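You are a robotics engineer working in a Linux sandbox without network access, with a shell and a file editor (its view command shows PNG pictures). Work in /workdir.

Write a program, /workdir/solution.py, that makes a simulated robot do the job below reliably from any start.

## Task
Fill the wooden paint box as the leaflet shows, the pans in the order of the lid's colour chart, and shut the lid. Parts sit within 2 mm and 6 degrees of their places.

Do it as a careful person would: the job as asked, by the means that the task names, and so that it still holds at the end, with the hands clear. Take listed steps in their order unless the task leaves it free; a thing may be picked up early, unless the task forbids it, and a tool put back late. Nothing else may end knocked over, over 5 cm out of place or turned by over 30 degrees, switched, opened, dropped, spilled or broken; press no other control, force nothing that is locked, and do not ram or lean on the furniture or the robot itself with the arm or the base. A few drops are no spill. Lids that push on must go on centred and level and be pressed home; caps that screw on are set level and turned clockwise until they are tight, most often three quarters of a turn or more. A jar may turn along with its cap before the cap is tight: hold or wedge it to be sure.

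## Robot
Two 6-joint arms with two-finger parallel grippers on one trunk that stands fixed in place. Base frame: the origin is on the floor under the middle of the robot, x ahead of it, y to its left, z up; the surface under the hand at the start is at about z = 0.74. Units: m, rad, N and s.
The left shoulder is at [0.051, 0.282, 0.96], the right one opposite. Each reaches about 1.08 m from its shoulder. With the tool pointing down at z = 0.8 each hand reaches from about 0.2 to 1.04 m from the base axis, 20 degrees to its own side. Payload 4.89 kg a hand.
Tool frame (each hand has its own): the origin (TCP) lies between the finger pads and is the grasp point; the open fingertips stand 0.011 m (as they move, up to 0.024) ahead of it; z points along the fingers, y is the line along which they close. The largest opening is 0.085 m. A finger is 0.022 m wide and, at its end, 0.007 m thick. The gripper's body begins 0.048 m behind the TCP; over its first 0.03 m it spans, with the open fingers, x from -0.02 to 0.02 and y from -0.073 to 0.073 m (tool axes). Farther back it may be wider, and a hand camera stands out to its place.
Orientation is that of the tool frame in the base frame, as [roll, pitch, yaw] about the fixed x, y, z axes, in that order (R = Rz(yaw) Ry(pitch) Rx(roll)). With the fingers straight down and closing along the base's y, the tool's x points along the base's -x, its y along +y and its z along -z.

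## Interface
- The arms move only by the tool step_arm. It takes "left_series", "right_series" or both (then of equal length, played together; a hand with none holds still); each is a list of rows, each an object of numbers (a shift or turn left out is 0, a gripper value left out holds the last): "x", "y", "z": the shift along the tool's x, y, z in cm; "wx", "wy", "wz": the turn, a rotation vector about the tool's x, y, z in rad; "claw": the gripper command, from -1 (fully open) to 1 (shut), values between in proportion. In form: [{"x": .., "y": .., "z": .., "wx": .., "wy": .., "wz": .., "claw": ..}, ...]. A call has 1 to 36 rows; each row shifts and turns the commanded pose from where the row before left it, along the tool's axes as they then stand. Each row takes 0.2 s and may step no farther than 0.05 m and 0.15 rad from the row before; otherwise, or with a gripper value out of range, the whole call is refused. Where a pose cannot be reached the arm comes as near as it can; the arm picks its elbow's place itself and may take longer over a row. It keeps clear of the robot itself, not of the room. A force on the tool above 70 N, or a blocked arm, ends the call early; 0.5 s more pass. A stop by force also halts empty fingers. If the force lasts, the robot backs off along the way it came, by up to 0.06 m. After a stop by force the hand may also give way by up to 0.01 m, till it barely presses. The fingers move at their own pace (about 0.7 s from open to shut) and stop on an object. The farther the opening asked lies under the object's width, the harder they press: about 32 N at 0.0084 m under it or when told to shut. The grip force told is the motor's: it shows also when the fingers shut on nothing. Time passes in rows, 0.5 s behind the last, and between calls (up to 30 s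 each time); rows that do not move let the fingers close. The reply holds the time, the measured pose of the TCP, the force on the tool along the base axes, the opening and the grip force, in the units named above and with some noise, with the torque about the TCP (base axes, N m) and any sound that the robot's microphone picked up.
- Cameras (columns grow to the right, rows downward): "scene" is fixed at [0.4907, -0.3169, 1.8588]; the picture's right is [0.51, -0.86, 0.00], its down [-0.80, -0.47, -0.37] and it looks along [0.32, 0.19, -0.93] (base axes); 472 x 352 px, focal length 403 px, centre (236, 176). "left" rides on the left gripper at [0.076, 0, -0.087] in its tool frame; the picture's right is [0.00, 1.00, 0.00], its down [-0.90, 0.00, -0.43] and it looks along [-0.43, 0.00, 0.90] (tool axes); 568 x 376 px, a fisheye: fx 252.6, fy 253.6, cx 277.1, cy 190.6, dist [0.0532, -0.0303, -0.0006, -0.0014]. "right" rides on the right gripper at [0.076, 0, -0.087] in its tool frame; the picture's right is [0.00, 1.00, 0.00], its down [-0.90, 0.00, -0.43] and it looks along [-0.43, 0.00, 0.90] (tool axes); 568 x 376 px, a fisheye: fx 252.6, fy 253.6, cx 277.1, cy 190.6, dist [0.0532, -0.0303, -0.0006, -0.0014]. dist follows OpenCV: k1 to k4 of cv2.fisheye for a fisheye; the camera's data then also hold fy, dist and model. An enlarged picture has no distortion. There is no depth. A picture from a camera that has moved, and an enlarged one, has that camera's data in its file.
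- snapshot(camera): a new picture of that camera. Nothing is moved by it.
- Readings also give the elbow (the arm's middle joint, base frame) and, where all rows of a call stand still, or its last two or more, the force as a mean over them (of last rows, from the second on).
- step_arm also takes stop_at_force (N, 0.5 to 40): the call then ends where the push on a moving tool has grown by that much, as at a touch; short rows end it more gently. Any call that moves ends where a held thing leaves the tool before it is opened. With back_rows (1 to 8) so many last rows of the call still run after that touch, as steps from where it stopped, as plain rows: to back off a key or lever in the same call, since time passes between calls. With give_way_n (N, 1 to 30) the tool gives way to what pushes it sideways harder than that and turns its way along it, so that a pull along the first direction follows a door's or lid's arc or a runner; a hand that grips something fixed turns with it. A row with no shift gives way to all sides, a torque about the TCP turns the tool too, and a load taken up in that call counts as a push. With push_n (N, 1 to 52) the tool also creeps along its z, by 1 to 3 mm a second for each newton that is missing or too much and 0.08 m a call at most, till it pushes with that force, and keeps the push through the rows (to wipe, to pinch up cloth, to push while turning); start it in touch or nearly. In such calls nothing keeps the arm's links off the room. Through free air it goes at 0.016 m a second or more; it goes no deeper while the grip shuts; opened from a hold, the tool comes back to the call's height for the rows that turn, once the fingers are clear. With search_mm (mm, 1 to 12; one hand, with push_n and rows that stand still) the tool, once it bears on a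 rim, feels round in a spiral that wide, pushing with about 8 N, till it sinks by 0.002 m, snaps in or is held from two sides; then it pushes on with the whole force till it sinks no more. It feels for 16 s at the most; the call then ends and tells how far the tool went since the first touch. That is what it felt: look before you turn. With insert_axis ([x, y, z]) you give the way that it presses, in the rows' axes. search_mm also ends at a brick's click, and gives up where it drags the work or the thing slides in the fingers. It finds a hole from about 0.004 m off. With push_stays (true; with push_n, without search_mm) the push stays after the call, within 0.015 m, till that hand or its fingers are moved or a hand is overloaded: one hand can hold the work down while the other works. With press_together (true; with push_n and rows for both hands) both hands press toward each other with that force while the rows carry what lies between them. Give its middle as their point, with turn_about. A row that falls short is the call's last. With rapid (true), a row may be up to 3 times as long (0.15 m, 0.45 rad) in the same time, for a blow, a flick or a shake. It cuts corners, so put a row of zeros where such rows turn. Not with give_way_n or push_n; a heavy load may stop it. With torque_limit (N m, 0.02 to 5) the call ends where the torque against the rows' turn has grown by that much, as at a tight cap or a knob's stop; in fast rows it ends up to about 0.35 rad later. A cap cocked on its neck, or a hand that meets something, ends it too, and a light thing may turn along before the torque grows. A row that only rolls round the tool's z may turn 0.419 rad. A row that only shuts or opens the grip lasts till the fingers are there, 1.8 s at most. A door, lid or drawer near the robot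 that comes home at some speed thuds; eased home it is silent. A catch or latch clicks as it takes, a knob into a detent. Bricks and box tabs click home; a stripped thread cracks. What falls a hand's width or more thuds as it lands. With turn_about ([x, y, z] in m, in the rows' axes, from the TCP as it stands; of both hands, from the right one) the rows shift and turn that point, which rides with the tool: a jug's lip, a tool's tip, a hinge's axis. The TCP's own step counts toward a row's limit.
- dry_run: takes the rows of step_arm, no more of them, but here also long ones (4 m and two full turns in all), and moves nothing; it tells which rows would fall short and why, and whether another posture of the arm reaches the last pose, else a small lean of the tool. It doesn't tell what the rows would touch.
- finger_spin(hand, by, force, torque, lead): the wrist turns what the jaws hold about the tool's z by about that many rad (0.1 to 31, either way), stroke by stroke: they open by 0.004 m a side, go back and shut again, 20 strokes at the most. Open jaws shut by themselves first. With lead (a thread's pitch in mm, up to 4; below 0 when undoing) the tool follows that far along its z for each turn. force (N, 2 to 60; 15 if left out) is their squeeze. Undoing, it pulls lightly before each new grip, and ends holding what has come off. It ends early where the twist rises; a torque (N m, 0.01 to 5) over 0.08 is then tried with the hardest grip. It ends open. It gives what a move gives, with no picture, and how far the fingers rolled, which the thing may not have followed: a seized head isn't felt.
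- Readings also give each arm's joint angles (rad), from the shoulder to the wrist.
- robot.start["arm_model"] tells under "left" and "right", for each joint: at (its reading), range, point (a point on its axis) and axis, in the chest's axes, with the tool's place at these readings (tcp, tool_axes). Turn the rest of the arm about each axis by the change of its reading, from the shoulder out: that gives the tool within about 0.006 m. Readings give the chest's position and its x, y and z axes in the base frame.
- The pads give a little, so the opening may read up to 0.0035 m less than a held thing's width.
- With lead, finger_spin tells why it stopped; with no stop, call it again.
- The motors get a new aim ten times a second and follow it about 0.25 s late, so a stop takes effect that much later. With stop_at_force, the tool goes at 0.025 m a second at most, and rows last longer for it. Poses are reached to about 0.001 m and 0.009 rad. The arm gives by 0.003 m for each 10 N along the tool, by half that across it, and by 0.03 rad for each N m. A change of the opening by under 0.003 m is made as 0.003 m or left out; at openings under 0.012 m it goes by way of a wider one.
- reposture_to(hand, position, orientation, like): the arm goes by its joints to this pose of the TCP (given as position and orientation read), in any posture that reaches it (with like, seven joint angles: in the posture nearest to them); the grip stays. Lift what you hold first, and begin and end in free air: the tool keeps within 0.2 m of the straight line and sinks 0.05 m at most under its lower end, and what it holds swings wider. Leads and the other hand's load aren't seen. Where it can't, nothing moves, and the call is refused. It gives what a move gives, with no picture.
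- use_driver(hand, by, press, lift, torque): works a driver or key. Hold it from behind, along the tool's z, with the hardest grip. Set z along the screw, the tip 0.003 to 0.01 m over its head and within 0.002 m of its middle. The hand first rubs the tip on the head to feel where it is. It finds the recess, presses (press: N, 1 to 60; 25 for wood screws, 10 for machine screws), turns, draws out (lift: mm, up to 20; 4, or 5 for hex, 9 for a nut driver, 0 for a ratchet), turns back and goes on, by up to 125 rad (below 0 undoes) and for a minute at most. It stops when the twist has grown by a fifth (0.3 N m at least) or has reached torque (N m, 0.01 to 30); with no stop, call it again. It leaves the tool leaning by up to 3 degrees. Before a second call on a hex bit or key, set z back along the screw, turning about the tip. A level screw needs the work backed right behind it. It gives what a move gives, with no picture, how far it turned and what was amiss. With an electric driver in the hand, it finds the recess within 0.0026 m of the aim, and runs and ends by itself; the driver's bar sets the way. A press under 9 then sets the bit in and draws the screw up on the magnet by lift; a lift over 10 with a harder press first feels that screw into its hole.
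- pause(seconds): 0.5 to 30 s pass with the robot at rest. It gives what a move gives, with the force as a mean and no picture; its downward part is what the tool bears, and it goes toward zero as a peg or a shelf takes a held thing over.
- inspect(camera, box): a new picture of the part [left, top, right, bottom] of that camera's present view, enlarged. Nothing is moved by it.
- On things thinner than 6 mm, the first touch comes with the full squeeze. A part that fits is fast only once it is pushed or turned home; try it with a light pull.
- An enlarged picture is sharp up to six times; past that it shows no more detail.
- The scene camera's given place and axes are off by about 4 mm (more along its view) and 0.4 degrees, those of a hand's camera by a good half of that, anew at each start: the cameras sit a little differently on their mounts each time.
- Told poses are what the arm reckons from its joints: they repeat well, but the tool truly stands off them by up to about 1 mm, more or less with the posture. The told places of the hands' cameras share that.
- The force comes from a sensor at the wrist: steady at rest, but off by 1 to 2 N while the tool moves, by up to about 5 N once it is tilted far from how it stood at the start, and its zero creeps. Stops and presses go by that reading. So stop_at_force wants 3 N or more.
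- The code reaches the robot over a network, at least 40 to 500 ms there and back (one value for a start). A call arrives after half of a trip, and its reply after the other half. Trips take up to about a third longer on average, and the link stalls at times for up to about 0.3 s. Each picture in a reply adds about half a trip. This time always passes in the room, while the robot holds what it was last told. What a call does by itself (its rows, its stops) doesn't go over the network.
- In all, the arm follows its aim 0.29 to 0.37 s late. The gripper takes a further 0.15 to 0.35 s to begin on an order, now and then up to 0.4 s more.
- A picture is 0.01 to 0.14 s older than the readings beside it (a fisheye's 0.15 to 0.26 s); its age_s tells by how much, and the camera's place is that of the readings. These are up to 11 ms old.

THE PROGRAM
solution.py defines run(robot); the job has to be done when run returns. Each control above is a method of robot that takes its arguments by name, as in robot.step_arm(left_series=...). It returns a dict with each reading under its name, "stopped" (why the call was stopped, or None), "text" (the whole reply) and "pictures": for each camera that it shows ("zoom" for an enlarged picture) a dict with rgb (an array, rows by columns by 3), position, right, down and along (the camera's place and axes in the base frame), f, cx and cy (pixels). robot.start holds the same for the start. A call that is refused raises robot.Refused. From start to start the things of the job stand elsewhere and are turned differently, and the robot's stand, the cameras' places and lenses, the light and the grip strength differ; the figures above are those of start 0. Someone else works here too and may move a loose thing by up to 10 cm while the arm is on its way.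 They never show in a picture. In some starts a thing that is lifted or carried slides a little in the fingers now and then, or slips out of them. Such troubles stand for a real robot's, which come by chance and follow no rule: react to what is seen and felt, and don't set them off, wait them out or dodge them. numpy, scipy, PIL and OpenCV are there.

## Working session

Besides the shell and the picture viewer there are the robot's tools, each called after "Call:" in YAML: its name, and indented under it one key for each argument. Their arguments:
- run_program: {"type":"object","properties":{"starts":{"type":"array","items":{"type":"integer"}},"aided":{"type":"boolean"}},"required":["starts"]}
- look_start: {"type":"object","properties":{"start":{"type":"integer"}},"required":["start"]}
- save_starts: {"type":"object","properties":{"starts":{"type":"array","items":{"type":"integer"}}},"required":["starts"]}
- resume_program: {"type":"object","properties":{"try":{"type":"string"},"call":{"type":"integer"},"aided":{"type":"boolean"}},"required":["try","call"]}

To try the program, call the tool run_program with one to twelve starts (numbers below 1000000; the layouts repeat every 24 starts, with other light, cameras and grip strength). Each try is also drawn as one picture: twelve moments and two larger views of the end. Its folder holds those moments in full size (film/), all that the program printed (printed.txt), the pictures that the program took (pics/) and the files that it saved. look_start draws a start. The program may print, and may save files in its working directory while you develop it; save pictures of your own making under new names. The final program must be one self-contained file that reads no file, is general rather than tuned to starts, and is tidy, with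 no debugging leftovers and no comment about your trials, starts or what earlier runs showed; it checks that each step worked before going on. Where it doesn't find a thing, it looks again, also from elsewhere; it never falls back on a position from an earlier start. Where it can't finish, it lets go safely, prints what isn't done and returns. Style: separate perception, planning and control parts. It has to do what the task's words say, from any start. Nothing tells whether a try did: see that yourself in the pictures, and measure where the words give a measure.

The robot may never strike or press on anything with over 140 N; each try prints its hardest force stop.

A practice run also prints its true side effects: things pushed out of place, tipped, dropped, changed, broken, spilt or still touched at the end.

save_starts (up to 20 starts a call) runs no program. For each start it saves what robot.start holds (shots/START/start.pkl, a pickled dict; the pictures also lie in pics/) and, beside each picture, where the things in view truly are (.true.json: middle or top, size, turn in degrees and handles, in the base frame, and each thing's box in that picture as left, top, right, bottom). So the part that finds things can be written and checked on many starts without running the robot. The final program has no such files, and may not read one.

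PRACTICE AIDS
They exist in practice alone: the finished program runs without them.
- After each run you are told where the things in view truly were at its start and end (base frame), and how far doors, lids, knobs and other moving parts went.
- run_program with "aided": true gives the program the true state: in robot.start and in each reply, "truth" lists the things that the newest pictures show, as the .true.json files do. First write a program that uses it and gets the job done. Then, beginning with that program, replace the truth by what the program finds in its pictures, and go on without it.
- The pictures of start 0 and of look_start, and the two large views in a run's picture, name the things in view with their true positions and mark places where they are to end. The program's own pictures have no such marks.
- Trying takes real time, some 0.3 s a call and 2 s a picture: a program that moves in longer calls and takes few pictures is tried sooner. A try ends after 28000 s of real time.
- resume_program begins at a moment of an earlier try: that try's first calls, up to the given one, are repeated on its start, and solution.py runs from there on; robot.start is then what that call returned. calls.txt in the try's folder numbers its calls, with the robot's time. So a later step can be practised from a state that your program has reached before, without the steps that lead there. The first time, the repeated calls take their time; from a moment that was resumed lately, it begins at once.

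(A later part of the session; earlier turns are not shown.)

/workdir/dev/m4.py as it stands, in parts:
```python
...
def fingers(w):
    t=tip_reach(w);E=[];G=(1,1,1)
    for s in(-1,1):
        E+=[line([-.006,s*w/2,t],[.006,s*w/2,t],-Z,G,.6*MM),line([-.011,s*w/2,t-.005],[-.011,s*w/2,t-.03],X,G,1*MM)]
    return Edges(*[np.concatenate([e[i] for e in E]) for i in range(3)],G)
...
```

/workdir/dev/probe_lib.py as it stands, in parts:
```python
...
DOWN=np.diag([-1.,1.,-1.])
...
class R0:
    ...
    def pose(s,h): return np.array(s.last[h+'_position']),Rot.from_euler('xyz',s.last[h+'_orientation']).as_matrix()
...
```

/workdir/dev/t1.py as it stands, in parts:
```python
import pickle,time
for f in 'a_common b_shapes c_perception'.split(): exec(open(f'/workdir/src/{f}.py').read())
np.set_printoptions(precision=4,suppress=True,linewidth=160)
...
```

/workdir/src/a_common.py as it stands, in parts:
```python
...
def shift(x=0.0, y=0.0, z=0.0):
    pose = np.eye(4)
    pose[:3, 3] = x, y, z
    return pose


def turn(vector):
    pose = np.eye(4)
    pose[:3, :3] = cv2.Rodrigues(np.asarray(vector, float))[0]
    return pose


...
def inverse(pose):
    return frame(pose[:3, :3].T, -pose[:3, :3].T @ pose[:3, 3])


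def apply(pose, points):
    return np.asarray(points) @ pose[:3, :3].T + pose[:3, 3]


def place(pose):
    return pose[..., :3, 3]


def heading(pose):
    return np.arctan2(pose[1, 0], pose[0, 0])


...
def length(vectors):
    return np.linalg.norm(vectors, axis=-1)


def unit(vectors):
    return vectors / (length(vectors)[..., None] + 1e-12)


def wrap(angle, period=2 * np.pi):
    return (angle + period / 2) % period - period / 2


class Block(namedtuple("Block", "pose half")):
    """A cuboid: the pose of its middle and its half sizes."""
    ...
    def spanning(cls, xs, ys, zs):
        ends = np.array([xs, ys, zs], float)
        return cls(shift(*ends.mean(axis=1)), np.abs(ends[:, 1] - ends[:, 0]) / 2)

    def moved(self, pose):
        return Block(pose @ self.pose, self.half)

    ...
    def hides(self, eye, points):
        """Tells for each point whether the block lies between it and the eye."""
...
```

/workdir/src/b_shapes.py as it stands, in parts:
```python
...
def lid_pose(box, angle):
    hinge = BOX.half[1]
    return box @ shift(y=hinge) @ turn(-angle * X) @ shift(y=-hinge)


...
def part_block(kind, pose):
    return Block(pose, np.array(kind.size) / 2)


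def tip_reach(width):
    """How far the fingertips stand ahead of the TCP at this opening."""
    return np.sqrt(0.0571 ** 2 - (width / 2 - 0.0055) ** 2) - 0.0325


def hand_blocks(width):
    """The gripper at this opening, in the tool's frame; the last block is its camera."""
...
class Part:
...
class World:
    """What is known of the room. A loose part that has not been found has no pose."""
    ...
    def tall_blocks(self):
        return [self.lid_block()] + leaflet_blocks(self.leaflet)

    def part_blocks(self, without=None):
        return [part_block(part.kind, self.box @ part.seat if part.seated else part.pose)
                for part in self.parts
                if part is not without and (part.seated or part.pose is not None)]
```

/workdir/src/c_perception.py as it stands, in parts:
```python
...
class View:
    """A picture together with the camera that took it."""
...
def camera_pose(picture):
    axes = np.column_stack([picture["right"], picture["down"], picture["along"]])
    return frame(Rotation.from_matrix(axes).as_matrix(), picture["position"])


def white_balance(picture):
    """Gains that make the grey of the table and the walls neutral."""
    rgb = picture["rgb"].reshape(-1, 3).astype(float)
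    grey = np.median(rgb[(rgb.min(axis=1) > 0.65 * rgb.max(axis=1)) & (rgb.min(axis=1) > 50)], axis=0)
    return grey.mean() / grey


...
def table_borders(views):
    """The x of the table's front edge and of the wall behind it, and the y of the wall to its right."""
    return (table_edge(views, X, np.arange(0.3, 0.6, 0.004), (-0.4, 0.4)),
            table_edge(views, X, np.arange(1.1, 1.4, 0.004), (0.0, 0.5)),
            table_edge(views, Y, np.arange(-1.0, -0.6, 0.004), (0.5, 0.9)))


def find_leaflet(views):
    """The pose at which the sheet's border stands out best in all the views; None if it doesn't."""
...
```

```bash
cd /workdir; cat > src/d_planning.py <<'E'

# ----------------------------------------------------------------------------
# Planning
# ----------------------------------------------------------------------------

# --- The arms ---

UPPER_ARM, FOREARM, WRIST_ASIDE, WRIST_AHEAD, WRIST_TO_TCP = 0.425, 0.392, 0.134, 0.1, 0.242
LEAST_BEND, MOST_BEND, MOST_ROLL = 0.3, 2.65, 2.95

# bend: the elbow's angle; roll: the last joint's; links: the middles of balls that cover forearm and wrist.
Posture = namedtuple("Posture", "reached bend roll links")
LINK_RADIUS = 0.047


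def shoulder(side):
    return np.array([0.06, 0.42 * SIDES[side], 0.96])


def parked(side):
    return shift(0.4, 0.42 * SIDES[side], 1.0) @ DOWN


def outward(side, point):
    """The level direction from an arm's base to a point."""
    return unit((point - shoulder(side)) * [1, 1, 0])


def posture(side, tools):
    """How an arm stands, elbow up and wrist outward, at each of the tool's poses."""
    pointing = tools[:, :3, 2]
    wrist = place(tools) - WRIST_TO_TCP * pointing
    x, y, _ = (wrist - shoulder(side)).T
    bearing = np.arctan2(y, x) + SIDES[side] * np.arcsin(np.minimum(WRIST_ASIDE / np.hypot(x, y), 1))
    leftward = np.column_stack([-np.sin(bearing), np.cos(bearing), 0 * bearing])
    ahead = unit(np.cross(pointing, leftward))
    aside = SIDES[side] * leftward
    corner = wrist - WRIST_AHEAD * ahead
    end = corner + WRIST_ASIDE * aside
    span = length(end - shoulder(side))
    bend = np.arccos(np.clip((span ** 2 - UPPER_ARM ** 2 - FOREARM ** 2) / (2 * UPPER_ARM * FOREARM), -1, 1))
    rise = np.arctan2(FOREARM * np.sin(bend), UPPER_ARM + FOREARM * np.cos(bend))[:, None]
    straight = unit(end - shoulder(side))
    elbow = shoulder(side) + UPPER_ARM * (np.cos(rise) * straight + np.sin(rise) * np.cross(straight, leftward))
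    roll = np.arctan2((tools[:, :3, 1] * ahead).sum(axis=1), -(tools[:, :3, 0] * ahead).sum(axis=1))
    rods = [(elbow, end, 12), (end + 0.025 * aside, corner, 6), (corner - 0.025 * ahead, wrist, 5),
            (wrist - 0.02 * pointing, wrist + 0.07 * pointing, 4)]
    links = np.concatenate([np.linspace(a, b, count, axis=1) for a, b, count in rods], axis=1)
    return Posture((bend > LEAST_BEND) & (bend < MOST_BEND) & (np.abs(roll) < MOST_ROLL), bend, roll, links)


def stance(side, tool):
    """A tool's pose as place, spin about the vertical and lean; these interpolate within the joints' limits."""
    pointing = tool[:3, 2]
    lean = unit(np.cross(-Z, pointing)) * np.arccos(np.clip(-pointing[2], -1, 1))
    x, y, _ = outward(side, place(tool))
    straight = np.arctan2(y, x) + 0.2 * SIDES[side]
    spin = straight + wrap(heading(turn(-lean) @ tool @ DOWN) - straight)
    if abs(spin - straight) > 2 and (spin - straight) * posture(side, tool[None]).roll[0] > 0:
        spin -= np.sign(spin - straight) * 2 * np.pi
    return np.r_[place(tool), spin, lean[:2]]


def tools_at(stances):
    leans = Rotation.from_rotvec(np.column_stack([stances[:, 4:], np.zeros(len(stances))]))
    tools = np.tile(np.eye(4), (len(stances), 1, 1))
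    tools[:, :3, :3] = (leans * Rotation.from_rotvec(stances[:, 3:4] * Z)).as_matrix() @ DOWN[:3, :3]
    tools[:, :3, 3] = stances[:, :3]
    return tools


def between(start, end, step, turn_step):
    """The tool's poses after the first stance up to the second, no farther apart than the steps."""
    way = end - start
    count = int(max(length(way[:3]) / step, (abs(way[3]) + length(way[4:])) / turn_step)) + 1
    return tools_at(np.linspace(start, end, count + 1)[1:])


def surface_points(block, spacing):
    """Points along the edges of a block."""
    steps = [np.linspace(-1, 1, int(2 * half / spacing) + 2) for half in block.half]
    grid = np.array(list(itertools.product(*steps)))
    return apply(block.pose, grid[(np.abs(grid) == 1).sum(axis=1) >= 2] * block.half)


@functools.lru_cache(maxsize=None)
def hand_points(millimetres):
    return np.vstack([surface_points(block, 9 * MM if place(block.pose)[2] > -0.015 else 25 * MM)
                      for block in hand_blocks(millimetres * MM)])


# --- Free space ---

class Space:
    """The room that one arm has while the other one is parked."""

    FAR = 0.04
    LOW_GAP, TALL_GAP = 1.5 * MM, 6 * MM
    LOW_TRANSIT, TALL_TRANSIT = 12 * MM, 22 * MM

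    def __init__(self, world, side, without=None, lid=True):
        self.side, self.box = side, world.box
        other = -SIDES[side]
        self.low = world.part_blocks(without) + [
            BOX.moved(shift(z=-4 * MM) @ world.box), Block.spanning((0, 2), (-2, 2), (0, TABLE - MM))]
        self.tall = world.tall_blocks()[0 if lid else 1:] + [
            Block.spanning((world.back - 0.01, 3), (-2, 2), (0, 2)),
            Block.spanning((0, 2), (-2, world.right + 0.01), (0, 2)),
            Block.spanning((-0.2, 0.47), (0.33 * other, 0.62 * other), (0.96, 1.4))]

    def gaps(self, tools, width, load=None):
        """The arm's posture, and the least distance from low and from tall things, at each pose."""
        arm = posture(self.side, tools)
        points = hand_points(round(width / MM))
        if load is not None:
            points = np.vstack([points, surface_points(load, 12 * MM)])
        cloud = points @ tools[:, :3, :3].transpose(0, 2, 1) + place(tools)[:, None]

        def nearest(blocks):
            gap = np.full(len(tools), self.FAR)
            for block in blocks:
                extent = np.abs(block.pose[:3, :3]) @ block.half + self.FAR
                close = np.nonzero(block.distance(place(tools)) < 0.19)[0]
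                rows, columns = np.nonzero((np.abs(cloud[close] - place(block.pose)) < extent).all(axis=-1))
                np.minimum.at(gap, close[rows], block.distance(cloud[close[rows], columns]))
            return gap

        links = np.min([block.distance(arm.links).min(axis=1) for block in self.tall], axis=0) - LINK_RADIUS
        return arm, nearest(self.low), np.minimum(nearest(self.tall), links)

    def cost(self, tools, width, load=None):
        """How awkward these poses are for the arm; infinite if it can't take them all."""
        tools = np.array(tools)
        if not posture(self.side, tools).reached.all():
            return np.inf
        arm, low, tall = self.gaps(tools, width, load)
        if low.min() < self.LOW_GAP or tall.min() < self.TALL_GAP:
            return np.inf
        return 5 * max(0.6 - arm.bend.min(), 0) + 80 * max(0.02 - tall.min(), 0) + 0.1 * np.abs(arm.roll).max()

    def waypoints(self, start, goal):
        """Stances that a route may pass: round the box, and near and above both of its ends."""
        ends = np.array([start, goal])
        places = [apply(self.box, [x, y, 0]) for x in (-0.24, 0, 0.24) for y in (-0.14, -0.02, 0.13, 0.31)]
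        places += [end[:3] - back * outward(self.side, end[:3]) for end in ends for back in (0, 0.12, 0.25)]
        found = [start, goal]
        for end, tool in zip(ends, tools_at(ends)):
            found += [end + np.r_[move, 0, 0, 0] for move in (0.03 * Z, -0.05 * tool[:3, 2], -0.12 * tool[:3, 2])]
            found += [end + np.r_[s * 0.07 * self.box[:3, i], 0, 0, 0] for i in (0, 1) for s in (-1, 1)]
        for point, height in itertools.product(places, (0.83, 1.0)):
            share = length(point[:2] - start[:2]) / (length(point[:2] - ends[:, :2]).sum() + 1e-9)
            away = np.cross(outward(self.side, point), Z)[:2]
            for spin in {round(start[3] + part * (goal[3] - start[3]), 1) for part in (share, round(share))}:
                options = np.array([np.r_[point[:2], height, spin, lean * away] for lean in (0, 0.25, 0.5)])
                found += list(options[posture(self.side, tools_at(options)).bend > 0.55][:1])
        return np.array(found)

    def route(self, start, goal, width, load=None):
        """The poses of a clear way from start to goal, kept low under a load; None if there is none."""
        nodes = self.waypoints(stance(self.side, start), stance(self.side, goal))
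        _, low_ends, tall_ends = self.gaps(np.array([start, goal]), width, load)

        def roomy(tools):
            arm, low, tall = self.gaps(tools, width, load)
            ease = 0.15 * length(place(tools)[:, None] - np.array([place(start), place(goal)])) - 2 * MM
            return ((arm.bend > 0.8 * LEAST_BEND) & (arm.bend < MOST_BEND) & (np.abs(arm.roll) < MOST_ROLL + 0.05)
                    & (low >= np.minimum((low_ends + ease).min(axis=1), self.LOW_TRANSIT))
                    & (tall >= np.minimum((tall_ends + ease).min(axis=1), self.TALL_TRANSIT)))

        nodes = np.vstack([nodes[:2], nodes[2:][roomy(tools_at(nodes[2:]))]])
        apart = nodes[:, None] - nodes
        costs = length(apart[..., :3]) + 0.03 * length(apart[..., 3:]) + 0.01
        if load is not None:
            costs *= 1 + 12 * np.maximum(np.maximum(nodes[:, None, 2], nodes[:, 2]) - 0.85, 0)
        came_from, queue = {}, [(0.0, 0.0, 0, 0)]
        while queue and 1 not in came_from:
            _, spent, node, parent = heapq.heappop(queue)
            if node in came_from or not all(roomy(between(nodes[parent], nodes[node], step, 9 * step)).all()
                                            for step in (0.06, 0.015)):
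                continue
            came_from[node] = parent
            for other in set(range(len(nodes))) - set(came_from):
                total = spent + costs[node, other]
                heapq.heappush(queue, (total + costs[other, 1], total, other, node))
        if 1 not in came_from:
            return None
        poses, node = [], 1
        while node:
            leg = list(between(nodes[came_from[node]], nodes[node], 0.04, 0.14))
            poses, node = leg + leg[-1:] + poses, came_from[node]
        return poses


# --- Grasps ---

PAD_CORNER, PAD_FLAT = 5 * MM, 6 * MM
STAND_OFF, HOVER = 0.045, 0.014

# tool: its pose in the part's frame; width: the part's between the pads; opening: the fingers' on the way in.
Grasp = namedtuple("Grasp", "tool width opening cost")
# spot: where on the table the part is put down for a new grasp; None if it goes into its well.
Transfer = namedtuple("Transfer", "side grasp seat spot cost")


def make_grasp(kind, spin, tilt, depth, play, cost=0.0):
    """A grasp from above; the tool is spun about the part's z and tilted about the line between the pads."""
    long, wide, high = kind.size
    width = wide if kind is CUP else wide * abs(np.cos(spin)) + long * abs(np.sin(spin))
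    pivot = high / 2 - depth + PAD_CORNER + PAD_FLAT * abs(np.sin(tilt))
    tool = shift(z=pivot) @ turn(spin * Z) @ turn(-tilt * Y) @ DOWN @ shift(z=PAD_CORNER - tip_reach(width))
    return Grasp(tool, width, width + 2 * play, cost + (tilt / (18 * DEG)) ** 2)


@functools.lru_cache(maxsize=None)
def seating_grasps(kind):
    """The grasps with which a part goes into its well, the handiest first."""
    spins = range(0, 360, 15 if kind is CUP else 180)
    return sorted((make_grasp(kind, spin * DEG, tilt * DEG, kind.grip_depth, play * MM, extra)
                   for spin in spins for tilt in range(-35, 36, 5) for play, extra in ((6, 0), (3, 1))),
                  key=lambda grasp: grasp.cost)


@functools.lru_cache(maxsize=None)
def fetching_grasps(kind):
    """The grasps with which a part can be fetched out of an awkward place, the handiest first."""
    skews = (0,) if kind is BRUSH else (0, -15, 15, -30, 30)
    spins = [(square + skew, 0 if kind is CUP else (skew / 9) ** 2)
             for square in range(0, 360, 180 if kind is BRUSH else 90) for skew in skews]
    holds = [(11, 6, 0), (11, 3, 1.5)] + ([] if kind is BRUSH else [(5, 3, 4)])
    return sorted((make_grasp(kind, spin * DEG, tilt * DEG, depth * MM, play * MM, skewed + extra)
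                   for spin, skewed in spins for tilt in (0, -10, 10, -20, 20, -30, 30, -38, 38, -45, 45)
                   for depth, play, extra in holds), key=lambda grasp: grasp.cost)


def approach(tool):
    """The poses on the way in to a grasp, from where the hand looks at the part."""
    return [tool @ shift(z=-back) for back in np.linspace(STAND_OFF, 0, 4)]


def lift(tool, kind, pose):
    """The poses on the way out with a part; out of a well it goes straight up."""
    up = shift(z=kind.well_depth + 0.012 if place(pose)[2] > BOX_TOP - 0.005 else 0.004) @ tool
    return [up @ shift(z=-back) for back in np.linspace(0, 0.04, 3)]


def descent(tool, depth):
    """The poses on the way down to where a part is let go, from above things that stand up to depth higher."""
    return [shift(z=up) @ tool for up in np.linspace(depth + HOVER, 0, 3)]


def pick_cost(space, kind, pose, grasp):
    tool = pose @ grasp.tool
    cost = space.cost(approach(tool), grasp.opening)
    if cost < np.inf:
        cost = max(cost, space.cost(lift(tool, kind, pose), grasp.width))
    return cost


def release_opening(width):
    return width + 7 * MM


def put_cost(space, kind, target, grasp):
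    return space.cost(descent(target @ grasp.tool, kind.size[2]), release_opening(grasp.width))


def seats(part):
    """The poses in the box's frame that all put a part rightly into its well."""
    step = part.kind.period or 15 * DEG
    return [part.seat @ turn(angle * Z) for angle in np.arange(0, 2 * np.pi - 1e-6, step)]


def seating_options(world, part, side):
    """Each grasp with which this arm can seat a part, with the best seat for it and the cost."""
    space, options, known = Space(world, side, part), [], {}
    for grasp in seating_grasps(part.kind):
        costs = []
        for seat in seats(part):
            key = (np.round(seat @ grasp.tool, 4) + 0.0).tobytes()
            if key not in known:
                known[key] = put_cost(space, part.kind, world.box @ seat, grasp)
            costs.append(known[key])
        if min(costs) < np.inf:
            options.append(Transfer(side, grasp, seats(part)[np.argmin(costs)], None, grasp.cost + min(costs)))
    return options


def best_pick(world, part, pose, options):
    """The cheapest of the options once the pick at this pose is counted in; None if none allows it."""
    spaces, best = {side: Space(world, side, part) for side in SIDES}, None
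    for option in sorted(options, key=lambda option: option.cost):
        if best and option.cost >= best.cost:
            break
        cost = option.cost + pick_cost(spaces[option.side], part.kind, pose, option.grasp)
        if cost < (best.cost if best else np.inf):
            best = option._replace(cost=cost)
    return best


def plan_seating(world, part):
    """How one arm can take a part from where it lies straight into its well; None if neither can."""
    options = [option for side in SIDES for option in seating_options(world, part, side)]
    return best_pick(world, part, part.pose, options)


def free_spots(world, part, near):
    """Places on the table with room all round for a part while the lid is open, the handiest first."""
    room = part.kind.size[0] / 2 + 0.04
    spots = np.array([(x, y, TABLE + part.kind.size[2] / 2) for x in np.arange(world.front + 0.03 + room, 0.9, 0.03)
                      for y in np.arange(max(world.right + 0.28, -0.45), 0.42, 0.03)])
    opened = replace(world, lid=LID_OPEN)
    for block in world.part_blocks(part) + [BOX.moved(world.box)]:
        spots = spots[block.distance(spots) > room]
    for block in opened.tall_blocks():
        spots = spots[np.minimum(block.distance(spots), block.distance(spots + 0.15 * Z)) > room + 0.04]
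    return spots[np.argsort(length(spots - near) + 0.7 * length(spots - place(world.box)) + spots[:, 0])]


def plan_fetch(world, part):
    """How one arm can take a part to a place from which it can be seated; None if neither can."""
    opened = replace(world, lid=LID_OPEN)
    onward = sorted((option for side in SIDES for option in seating_options(opened, part, side)),
                    key=lambda option: option.cost)
    onward = [option for option in onward if option.cost < onward[0].cost + 1.5][:8]
    options = [Transfer(side, grasp, None, None, grasp.cost) for side in SIDES for grasp in fetching_grasps(part.kind)]
    fetch = best_pick(world, part, part.pose, options)
    if fetch is None:
        return None
    space = Space(world, fetch.side, part)
    for spot in free_spots(world, part, place(part.pose)):
        choices = []
        for angle in np.arange(-6, 6) * 30 * DEG:
            target = shift(*spot) @ turn((heading(part.pose) + angle) * Z)
            cost = put_cost(space, part.kind, target, fetch.grasp)
            then = best_pick(opened, part, target, onward) if cost < 1.5 else None
            if then and then.cost < onward[0].cost + 2:
                choices.append(fetch._replace(spot=target, cost=fetch.cost + cost + then.cost + 0.1 * abs(angle)))
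        if choices:
            return min(choices, key=lambda choice: choice.cost)
    return None


# --- The lid ---

LID_BITE, LID_PLAY = 10 * MM, 10 * MM

Swing = namedtuple("Swing", "side tools widths")


def cage(box, angle, along, lean, tilt, flipped):
    """The tool's pose and opening that take the lid's free edge loosely between the fingers.

    lean tips the tool about the hinge's direction, tilt about the line between its pads.
    """
    slant = angle - np.pi / 2 + lean
    edge = apply(lid_pose(np.eye(4), angle), [(along, -LID.half[1], z) for z in (0, 2 * LID.half[2])])
    axes = turn(lean * X)
    across, up = axes[:3, 1], axes[:3, 2]
    level = (edge @ up).min() - LID_BITE
    cuts = np.r_[edge @ across, edge @ across - (edge @ up - level) * np.tan(slant)]
    width = np.ptp(cuts) + LID_PLAY
    pivot = along * X + (cuts.min() + cuts.max()) / 2 * across + (level + PAD_CORNER + PAD_FLAT * abs(np.sin(tilt))) * up
    hold = turn(-tilt * Y) @ turn(flipped * np.pi * Z) @ DOWN @ shift(z=PAD_CORNER - tip_reach(min(width, 0.085)))
    return box @ shift(*pivot) @ axes @ hold, width


def swing_for(world, side, angles, *hold):
    """A swing of the lid through these angles with one hold on it, and its cost."""
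    tools, widths = zip(*(cage(world.box, angle, *hold) for angle in angles))
    swing = Swing(side, [tools[0] @ shift(z=-STAND_OFF), *tools, tools[-1] @ shift(z=-STAND_OFF)],
                  [widths[0], *widths, widths[-1]])
    if max(widths) > 0.085 or not posture(side, np.array(swing.tools)).reached.all():
        return swing, np.inf
    space, cost = Space(world, side, lid=False), 0.0
    for tool, width, angle in zip(swing.tools, swing.widths, [angles[0], *angles, angles[-1]]):
        lid, points = LID.moved(lid_pose(world.box, angle)), hand_points(round(width / MM))
        body = apply(tool, points[points[:, 2] < -0.03])
        if lid.distance(body).min() < 8 * MM or lid.distance(posture(side, tool[None]).links).min() < 0.06:
            return swing, np.inf
        cost = max(cost, space.cost([tool], width))
    return swing, cost


def plan_swings(world, goal):
    """Ways to lead the lid to an angle, the best first. Near shut the fingers have to let it go."""
    found = []
    for side, along, lean, tilt, flipped in itertools.product(
            SIDES, (-0.085, -0.045, 0.045, 0.085), np.arange(-20, 31, 10) * DEG, np.arange(-30, 31, 15) * DEG, (0, 1)):
        last = max(goal, 22 * DEG - lean, 6 * DEG)
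        hold = along, lean, tilt, flipped
        ends = [cage(world.box, angle, *hold)[0] for angle in (world.lid, last)]
        if posture(side, np.array(ends)).reached.all():
            cost = swing_for(world, side, np.linspace(world.lid, last, 5), *hold)[1]
            cost += (tilt / (18 * DEG)) ** 2 + (lean / (30 * DEG)) ** 2 + 6 * (last - goal) + 5 * abs(along)
            found.append((cost, side, last, hold))
    for cost, side, last, hold in sorted(found):
        if cost < np.inf:
            angles = np.linspace(world.lid, last, 2 + int(abs(world.lid - last) / (2.5 * DEG)))
            swing, cost = swing_for(world, side, angles, *hold)
            if cost < np.inf:
                yield swing


# --- Places to look from, and to press at ---

def aimed_poses(world, side, point, distance, width, without=None):
    """Clear poses of the tool that point at a spot from this distance, with their costs, the handiest first."""
    space, found = Space(world, side, without), []
    leans = [0 * Z] + [angle * DEG * np.array([np.cos(way), np.sin(way), 0])
                       for angle in (15, 30, 45) for way in np.arange(8) * np.pi / 4]
    for lean, spin in itertools.product(leans, np.arange(8) * np.pi / 4):
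        tool = shift(*point) @ turn(lean) @ turn(spin * Z) @ DOWN @ shift(z=-distance)
        cost = space.cost([tool], width) + (length(lean) / (25 * DEG)) ** 2
        if cost < np.inf:
            found.append((cost, side, tool))
    return sorted(found, key=lambda entry: entry[0])


def plan_looks(world, point, active, facing=Z):
    """Arms and poses from which a hand's camera sees a spot whose face is turned that way, the best first."""
    found = []
    around = point + np.vstack([0 * Z, 0.02 * X, -0.02 * X, 0.02 * Y, -0.02 * Y]) * (facing[2] > 0.9)
    for side, distance in itertools.product(SIDES, (0.12, 0.22)):
        for cost, _, tool in aimed_poses(world, side, point, distance, 0.085):
            eye = apply(tool, [0.076, 0, -0.087])
            squarely = unit(eye - point) @ facing
            if squarely > 0.5 and not any(block.hides(eye, around).any() for block in world.tall_blocks()):
                found.append((cost + 8 * (1 - squarely) + 5 * distance + 0.7 * (side != active), side, tool))
    return [entry[1:] for entry in sorted(found, key=lambda entry: entry[0])]

E
cat > dev/lay.py <<'E'
import json
LEAF={0:(1.0,-.42,0)}
def layout(i):
    T={}
    for c in ['scene','left','right']:
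        for t in json.load(open(f'/workdir/shots/{i}/pics/000_{c}.true.json'))['things']: T[t['name']]=t
    return T
def make_world(i):
    import pickle,os
    T=layout(i);b=T['wooden paint box'];box=shift(*b['centre'][:2],BOX_TOP)@turn(b['yaw']*DEG*Z)
    f=f'/workdir/dev/room{i}.pkl'
    if not os.path.exists(f):
        S=pickle.load(open(f'/workdir/shots/{i}/start.pkl','rb'))
        V=[View(p,camera_pose(p),white_balance(p)) for p in S['pictures'].values()]
        pickle.dump((table_borders(V[:1]),find_leaflet(V)),open(f,'wb'))
    bo,lf=pickle.load(open(f,'rb'))
    W=World(0.47,place(lf)[0]+.23,place(lf)[1]-.21-.1,lf,box)
    names=[(n+' pan',PAN,w) for n,w in zip(PAINTS,PAN_WELLS)]+[(k.name,k,w) for k,w in OTHER_WELLS.items()]
    for n,k,w in names:
        t=[t for m,t in T.items() if m.endswith(n)];p=None
        if t:
            t=t[0];yaw=t['yaw'] if k is not BRUSH else -88
            p=shift(*t['centre'][:2],TABLE+k.size[2]/2)@turn(yaw*DEG*Z)
        W.parts.append(Part(n,k,shift(*w,k.size[2]/2-k.well_depth),p))
    return W
E
cat > dev/t2.py <<'E'
import time,sys
for f in 'a_common b_shapes c_perception d_planning'.split(): exec(open(f'/workdir/src/{f}.py').read())
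exec(open('/workdir/dev/lay.py').read())
def tl(g): return round(np.arccos(-g.tool[2,2])/DEG)
for i in map(int,sys.argv[1:]):
    t=time.time();W=make_world(i);out=[];at={s:parked(s) for s in SIDES}
    def go(side,goal,w,load=None,wo=None):
        o=[s for s in SIDES if s!=side][0]
        if not np.allclose(at[o],parked(o)):
            if Space(W,o).route(at[o],parked(o),.05) is None: out.append('!PARK')
            at[o]=parked(o)
        r=Space(W,side,wo).route(at[side],goal,w,load);at[side]=goal
        if r is None: out.append('!ROUTE'+('L' if load else ''))
        elif load and max(place(p)[2] for p in r)>.9: out.append('^')
    def do(p,tr):
        tool=p.pose@tr.grasp.tool;go(tr.side,approach(tool)[0],tr.grasp.opening);at[tr.side]=lift(tool,p.kind,p.pose)[-1]
        tg=tr.spot if tr.spot is not None else W.box@tr.seat
        go(tr.side,descent(tg@tr.grasp.tool,p.kind.size[2])[0],tr.grasp.width,part_block(p.kind,inverse(tr.grasp.tool)),p)
        p.pose=tg;p.seated=tr.spot is None
        out.append(('F:' if tr.spot is not None else '')+p.name[:4]+tr.side[0].upper()+str(tl(tr.grasp))+(f'w{tr.grasp.width*1000:.0f}' if tr.spot is not None else ''))
    def lid(a):
        s=next(plan_swings(W,a),None)
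        if s is None: out.append('!LID');return
        go(s.side,s.tools[0],s.widths[0]);at[s.side]=s.tools[-1];W.lid=a;out.append(f'LID{a/DEG:.0f}{s.side[0]}{np.arccos(-s.tools[0][2,2])/DEG:.0f}n{len(s.tools)}')
    def blocked(): return [p for p in W.parts if p.pose is not None and not plan_seating(replace(W,lid=LID_OPEN),p) and not plan_fetch(replace(W,lid=LID_OPEN),p)]
    B=blocked()
    if B:
        lid(LID_UPRIGHT)
        for p in B:
            tr=plan_fetch(W,p)
            if tr: do(p,tr)
        lid(LID_OPEN)
    for p in W.parts:
        if p.pose is None: p.seated=True;continue
        for k in range(2):
            tr=plan_seating(W,p) or plan_fetch(W,p)
            if tr is None: out.append('!!'+p.name);break
            do(p,tr)
            if p.seated:break
    lid(0)
    print(i,' '.join(out),round(time.time()-t),flush=True)
E
export OMP_NUM_THREADS=1 OPENBLAS_NUM_THREADS=1; (python3 dev/t2.py 0 1 2 3 4 5 6 7 8 9 10 11 > /tmp/a.txt 2>&1 & python3 dev/t2.py $(seq 12 23) > /tmp/b.txt 2>&1; wait); cat /tmp/a.txt /tmp/b.txt
```

```text
Still running in the background as job /tmp/bash_jobs.1000/a0082f150cb2 (pid 1455).
```

```bash
ls /tmp/bash_jobs.1000/a0082f150cb2; cat /tmp/bash_jobs.1000/a0082f150cb2/rc; cat /tmp/a.txt /tmp/b.txt; ps aux | grep t2.py | head; cd /workdir; wc -l src/*.py dev/*.py
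```

```text
pid
stderr
stdout
waiter
0 LID82l0n21 LID125l0n21 !!yellow pan !!orange pan !!red pan !!pink pan !!purple pan blueL10 tealR0 greeL10 browR5 F:blacL20w43 blacL20 F:wax L0w42 wax R25 wateL15 brusR5 LID0r20n51 68
1 LID82r20n21 LID125r20n21 !!yellow pan !!orange pan !!red pan !!pink pan !!purple pan blueR0 tealR0 greeR0 browR0 blacR0 wax R0 wateR0 brusR0 LID0r20n51 47
2 LID82l15n21 LID125l15n21 !!yellow pan !!orange pan !!red pan !!pink pan !!purple pan blueR0 tealR0 greeL30 browR0 blacR5 F:wax L20w42 wax R15 wateR20 brusR0 LID0r20n51 47
3 LID82l0n21 LID125l0n21 !!yellow pan !!orange pan !!red pan !!pink pan !!purple pan blueL15 tealR0 F:greeL45w38 greeL0 browR30 blacL0 wax L0 wateR0 brusR0 LID0r20n51 51
4 LID82r10n21 LID125r10n21 !!yellow pan !!orange pan !!red pan !!pink pan !!purple pan blueR0 tealR0 greeR0 browR0 F:blacL0w26 blacR5 wax R15 wateR20 brusR0 LID0r20n51 55
5 LID82l20n21 LID125l20n21 !!yellow pan !!orange pan !!red pan !!pink pan !!purple pan blueL0 tealR0 greeL0 browR0 blacL0 wax L0 wateR0 brusR15 LID0l20n51 56
6 LID82l0n21 LID125l0n21 !!yellow pan !!orange pan !!red pan !!pink pan !!purple pan blueL10 tealR0 greeR30 browR0 blacL0 wax L0 wateR25 brusR10 LID0l20n51 65
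7 LID82l0n21 LID125l0n21 !!yellow pan !!orange pan !!red pan !!pink pan !!purple pan blueL10 tealR0 greeR0 browL0 F:blacL38w43 blacL0 wax R5 wateR15 brusR5 LID0r20n51 54
8 LID82r10n21 LID125r10n21 !!yellow pan !!orange pan !!red pan !!pink pan !!purple pan blueL35 tealR0 greeR0 browR0 blacR0 wax R20 wateR15 brusR0 LID0r20n51 49
9 LID82r20n21 LID125r20n21 !!yellow pan !!orange pan !!red pan !!pink pan !!purple pan blueL0 tealR0 greeL0 browR0 blacL0 wax L0 wateR10 brusR0 LID0r20n51 40
10 LID82l0n21 F:blueL10w38 LID125l0n21 !!yellow pan !!orange pan !!red pan !!pink pan !!purple pan blueL0 tealL0 greeL5 browR20 F:blacL30w26 blacL15 wax L25 wateL25 brusR15 LID0l10n49 42
12 LID82r20n21 LID125r20n21 !!yellow pan !!orange pan !!pink pan !!purple pan blueL0 tealR0 greeL0 browR0 blacL0 wax L0 wateR0 brusR0 LID0r20n51 48
13 LID82l0n21 LID125l0n21 !!yellow pan !!orange pan !!red pan !!pink pan !!purple pan F:blueL38w26 blueL0 tealR0 greeL0 browR0 blacL0 wax L5 wateR0 brusR0 LID0l20n51 62
14 LID82r10n21 F:blueL20w38 LID125r10n21 !!yellow pan !!orange pan !!red pan !!pink pan !!purple pan blueR0 tealR0 greeR20 browR5 F:blacL0w26 blacR15 wax R25 wateR25 brusR5 LID0r20n51 62
15 LID82r0n21 F:blacL20w38 LID125r0n21 !!yellow pan !!orange pan !!red pan !!pink pan !!purple pan blueL10 tealR0 F:greeR30w26 greeL5 browR0 blacR0 wax R30 wateR0 brusR0 LID0r20n51 67
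16 LID82l0n21 LID125l0n21 !!yellow pan !!orange pan !!red pan !!pink pan !!purple pan blueL0 tealL0 greeL0 browL5 blacL15 wax L25 wateL20 brusL20 LID0l10n49 41
17 LID82r0n21 LID125r0n21 !!yellow pan !!orange pan !!red pan !!pink pan !!purple pan blueR0 tealR0 greeR15 browR30 blacR5 wax R15 wateR15 brusR0 LID0r20n51 49
18 LID82l0n21 F:wax L10w24 LID125l0n21 !!yellow pan !!orange pan !!red pan !!pink pan !!purple pan F:blueL38w38 blueL0 tealL0 greeL0 browR0 F:blacL30w26 blacR0 wax L10 wateR20 brusR0 LID0l20n51 55
19 LID82r0n21 LID125r0n21 !!yellow pan !!orange pan !!red pan !!pink pan !!purple pan blueR0 greeR0 browR20 blacL5 wax R0 wateR0 brusR0 LID0r20n51 68
20 LID82r30n21 LID125r30n21 !!yellow pan !!orange pan !!red pan !!pink pan !!purple pan blueL0 tealR0 greeR0 browR0 blacR0 wax L5 wateR0 brusR0 LID0r30n51 62
21 LID82r0n21 F:greeL10w38 LID125r0n21 !!yellow pan !!orange pan !!red pan !!pink pan !!purple pan F:blueL30w26 blueR0 tealR0 greeR0 browR0 blacL0 wax R5 wateL15 brusR5 LID0r18n49 54
agent     1584  0.0  0.0   4320  2656 ?        S    01:57   0:00 grep t2.py
  110 src/a_common.py
  124 src/b_shapes.py
  464 src/c_perception.py
  430 src/d_planning.py
   35 dev/core_tmp.py
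   25 dev/lay.py
   17 dev/m1.py
   20 dev/m2.py
   15 dev/m3.py
   46 dev/m4.py
   35 dev/m5.py
   13 dev/mont.py
   44 dev/probe_lib.py
   24 dev/t1.py
   41 dev/t2.py
 1443 totalcat: /tmp/bash_jobs.1000/a0082f150cb2/rc: No such file or directory
```

```bash
cd /workdir; cat src/a_common.py src/b_shapes.py
```

```text
"""Fills a wooden paint box as its leaflet shows, and shuts the lid.

The leaflet's steps: the back row of pans, the front row, the wax block and the
water cup, the brush (tip toward the wax block's end), the lid.

Sections: geometry, the shapes of things, perception, planning, control, the job.
Lengths are in metres, angles in radians, and a pose is a 4 x 4 matrix.
"""
import functools
import heapq
import itertools
from collections import namedtuple
from dataclasses import dataclass, field, replace

import cv2
import numpy as np
from scipy import fft
from scipy.ndimage import gaussian_filter1d
from scipy.optimize import linear_sum_assignment
from scipy.spatial.transform import Rotation

# ----------------------------------------------------------------------------
# Geometry
# ----------------------------------------------------------------------------

MM = 1e-3
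DEG = np.pi / 180
X, Y, Z = np.eye(3)


def shift(x=0.0, y=0.0, z=0.0):
    pose = np.eye(4)
    pose[:3, 3] = x, y, z
    return pose


def turn(vector):
    pose = np.eye(4)
    pose[:3, :3] = cv2.Rodrigues(np.asarray(vector, float))[0]
    return pose


def frame(axes, origin):
    pose = np.eye(4)
    pose[:3, :3], pose[:3, 3] = axes, origin
    return pose


def inverse(pose):
    return frame(pose[:3, :3].T, -pose[:3, :3].T @ pose[:3, 3])


def apply(pose, points):
    return np.asarray(points) @ pose[:3, :3].T + pose[:3, 3]


def place(pose):
    return pose[..., :3, 3]


def heading(pose):
    return np.arctan2(pose[1, 0], pose[0, 0])


def turn_vector(pose):
    return Rotation.from_matrix(pose[:3, :3]).as_rotvec()


def length(vectors):
    return np.linalg.norm(vectors, axis=-1)


def unit(vectors):
    return vectors / (length(vectors)[..., None] + 1e-12)


def wrap(angle, period=2 * np.pi):
    return (angle + period / 2) % period - period / 2


class Block(namedtuple("Block", "pose half")):
    """A cuboid: the pose of its middle and its half sizes."""

    @classmethod
    def spanning(cls, xs, ys, zs):
        ends = np.array([xs, ys, zs], float)
        return cls(shift(*ends.mean(axis=1)), np.abs(ends[:, 1] - ends[:, 0]) / 2)

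    def moved(self, pose):
        return Block(pose @ self.pose, self.half)

    def grown(self, margin):
        return Block(self.pose, self.half + margin)

    def corners(self):
        return apply(self.pose, np.array(list(itertools.product((-1, 1), repeat=3))) * self.half)

    def distance(self, points):
        """Distance of points from the surface, below zero inside."""
        beyond = np.abs((points - place(self.pose)) @ self.pose[:3, :3]) - self.half
        return length(np.maximum(beyond, 0)) + np.minimum(beyond.max(axis=-1), 0)

    def hides(self, eye, points):
        """Tells for each point whether the block lies between it and the eye."""
        start = (eye - place(self.pose)) @ self.pose[:3, :3]
        ray = (points - eye) @ self.pose[:3, :3] + 1e-12
        low, high = (-self.half - start) / ray, (self.half - start) / ray
        enter, leave = np.minimum(low, high).max(axis=-1), np.maximum(low, high).min(axis=-1)
        return (enter < leave) & (enter < 1) & (leave > 0)


# ----------------------------------------------------------------------------
# The shapes of things
# ----------------------------------------------------------------------------

TABLE = 0.74
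SIDES = {"left": 1, "right": -1}
DOWN = np.diag([-1.0, 1.0, -1.0, 1.0])

# A part's frame lies at its middle. In its well it has the axes of the box, and
# the fingers hold it across its y. The period is the turn that leaves it the same.
Kind = namedtuple("Kind", "name size well_depth grip_depth period")
PAN = Kind("pan", (26 * MM, 38 * MM, 16 * MM), 7 * MM, 8 * MM, np.pi)
WAX = Kind("wax block", (42 * MM, 24 * MM, 14 * MM), 5 * MM, 8 * MM, np.pi)
CUP = Kind("water cup", (44 * MM, 44 * MM, 22 * MM), 12 * MM, 9 * MM, 0.0)
BRUSH = Kind("brush", (170 * MM, 14 * MM, 14 * MM), 5 * MM, 11 * MM, 2 * np.pi)
KINDS = (PAN, WAX, CUP, BRUSH)

PAINTS = {
    "yellow": (235, 185, 25), "orange": (230, 115, 35), "red": (195, 38, 42),
    "pink": (230, 100, 155), "purple": (100, 48, 145), "blue": (35, 65, 170),
    "teal": (30, 155, 150), "green": (65, 145, 48), "brown": (115, 68, 40),
    "black": (34, 34, 36),
}

# The box's frame lies at the middle of its top face, with y toward the hinge.
BOX = Block.spanning((-0.1175, 0.1175), (-0.085, 0.085), (-0.022, 0))
BOX_TOP = TABLE + 0.022
LID = Block.spanning((-0.1175, 0.1175), (-0.085, 0.085), (0, 0.017))
LID_OPEN, LID_UPRIGHT = 125 * DEG, 82 * DEG
CHART_DEPTH = 0.0125
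PAN_WELLS = [((-92 + 31 * i) * MM, y) for y in (48 * MM, -14 * MM) for i in range(5)]
OTHER_WELLS = {WAX: (83 * MM, -14 * MM), CUP: (83 * MM, 46 * MM), BRUSH: (0.0, -62 * MM)}

# The leaflet's frame lies on the table, at the middle of the sheet's lower edge,
# with x toward its back.
SHEET_WIDTH, SHEET_HEIGHT, SHEET_SLOPE, LEAFLET_DEPTH = 0.42, 0.297, 62 * DEG, 0.2


def lid_pose(box, angle):
    hinge = BOX.half[1]
    return box @ shift(y=hinge) @ turn(-angle * X) @ shift(y=-hinge)


def leaflet_blocks(leaflet):
    across = (-SHEET_WIDTH / 2, SHEET_WIDTH / 2)
    sheet = Block.spanning((0, SHEET_HEIGHT), across, (-0.06, 0)).moved(turn(-SHEET_SLOPE * Y))
    stand = Block.spanning((0.08, LEAFLET_DEPTH), across, (0, 0.14))
    return [sheet.moved(leaflet), stand.moved(leaflet)]


def part_block(kind, pose):
    return Block(pose, np.array(kind.size) / 2)


def tip_reach(width):
    """How far the fingertips stand ahead of the TCP at this opening."""
    return np.sqrt(0.0571 ** 2 - (width / 2 - 0.0055) ** 2) - 0.0325


def hand_blocks(width):
    """The gripper at this opening, in the tool's frame; the last block is its camera."""
    def span(*ends):
        return Block.spanning(*np.array(ends) * MM)

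    def link(start, end, half_width):
        start, end = np.r_[0, start] * MM, np.r_[0, end] * MM
        along = unit(end - start)
        axes = np.column_stack([X, along, np.cross(X, along)])
        half = np.array([half_width * MM, length(end - start) / 2 + 4 * MM, 6.5 * MM])
        return Block(frame(axes, (start + end) / 2), half)

    gap, tip = width / 2 / MM, tip_reach(width) / MM
    knuckle_y, knuckle_z = min(56 + 0.3 * gap, 65), -63 - 0.5 * gap
    blocks = []
    for s in (-1, 1):
        blocks += [
            span((-7.5, 7.5), (s * gap, s * (gap + 6.5)), (tip - 4, tip)),
            span((-11, 11), (s * gap, s * (gap + 6.5)), (tip - 37.5, tip - 3.5)),
            span((-7.5, 7.5), (s * (gap + 6.5), s * (gap + 13)), (tip - 37.5, tip - 6)),
            link((s * (gap + 6), tip - 44), (s * (gap + 25), tip - 50), 15),
            link((s * (gap + 25), tip - 50), (s * knuckle_y, knuckle_z), 14),
            link((s * (gap + 7), tip - 44), (s * 13, -78), 19.5),
        ]
    body = span((-35, 35), (-15, 15), (-150, -101))
    return blocks + [body.moved(turn(Z * angle * DEG)) for angle in (0, 45, 90, 135)] + [
        span((-15, 15), (-20, 20), (-70, -48)),
        span((-15, 15), (-41, 41), (-101, -70)),
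        span((-55, -30), (-20, 20), (-120, -82)),
        Block(shift(0.081, 0, -0.099) @ turn(-25.5 * DEG * Y), np.full(3, 0.017)),
    ]


@dataclass(eq=False)
class Part:
    name: str
    kind: Kind
    seat: np.ndarray = None
    pose: np.ndarray = None
    seated: bool = False


@dataclass
class World:
    """What is known of the room. A loose part that has not been found has no pose."""
    front: float
    back: float
    right: float
    leaflet: np.ndarray
    box: np.ndarray
    lid: float = LID_OPEN
    parts: list = field(default_factory=list)

    def lid_block(self):
        return LID.moved(lid_pose(self.box, self.lid))

    def tall_blocks(self):
        return [self.lid_block()] + leaflet_blocks(self.leaflet)

    def part_blocks(self, without=None):
        return [part_block(part.kind, self.box @ part.seat if part.seated else part.pose)
                for part in self.parts
                if part is not without and (part.seated or part.pose is not None)]
```

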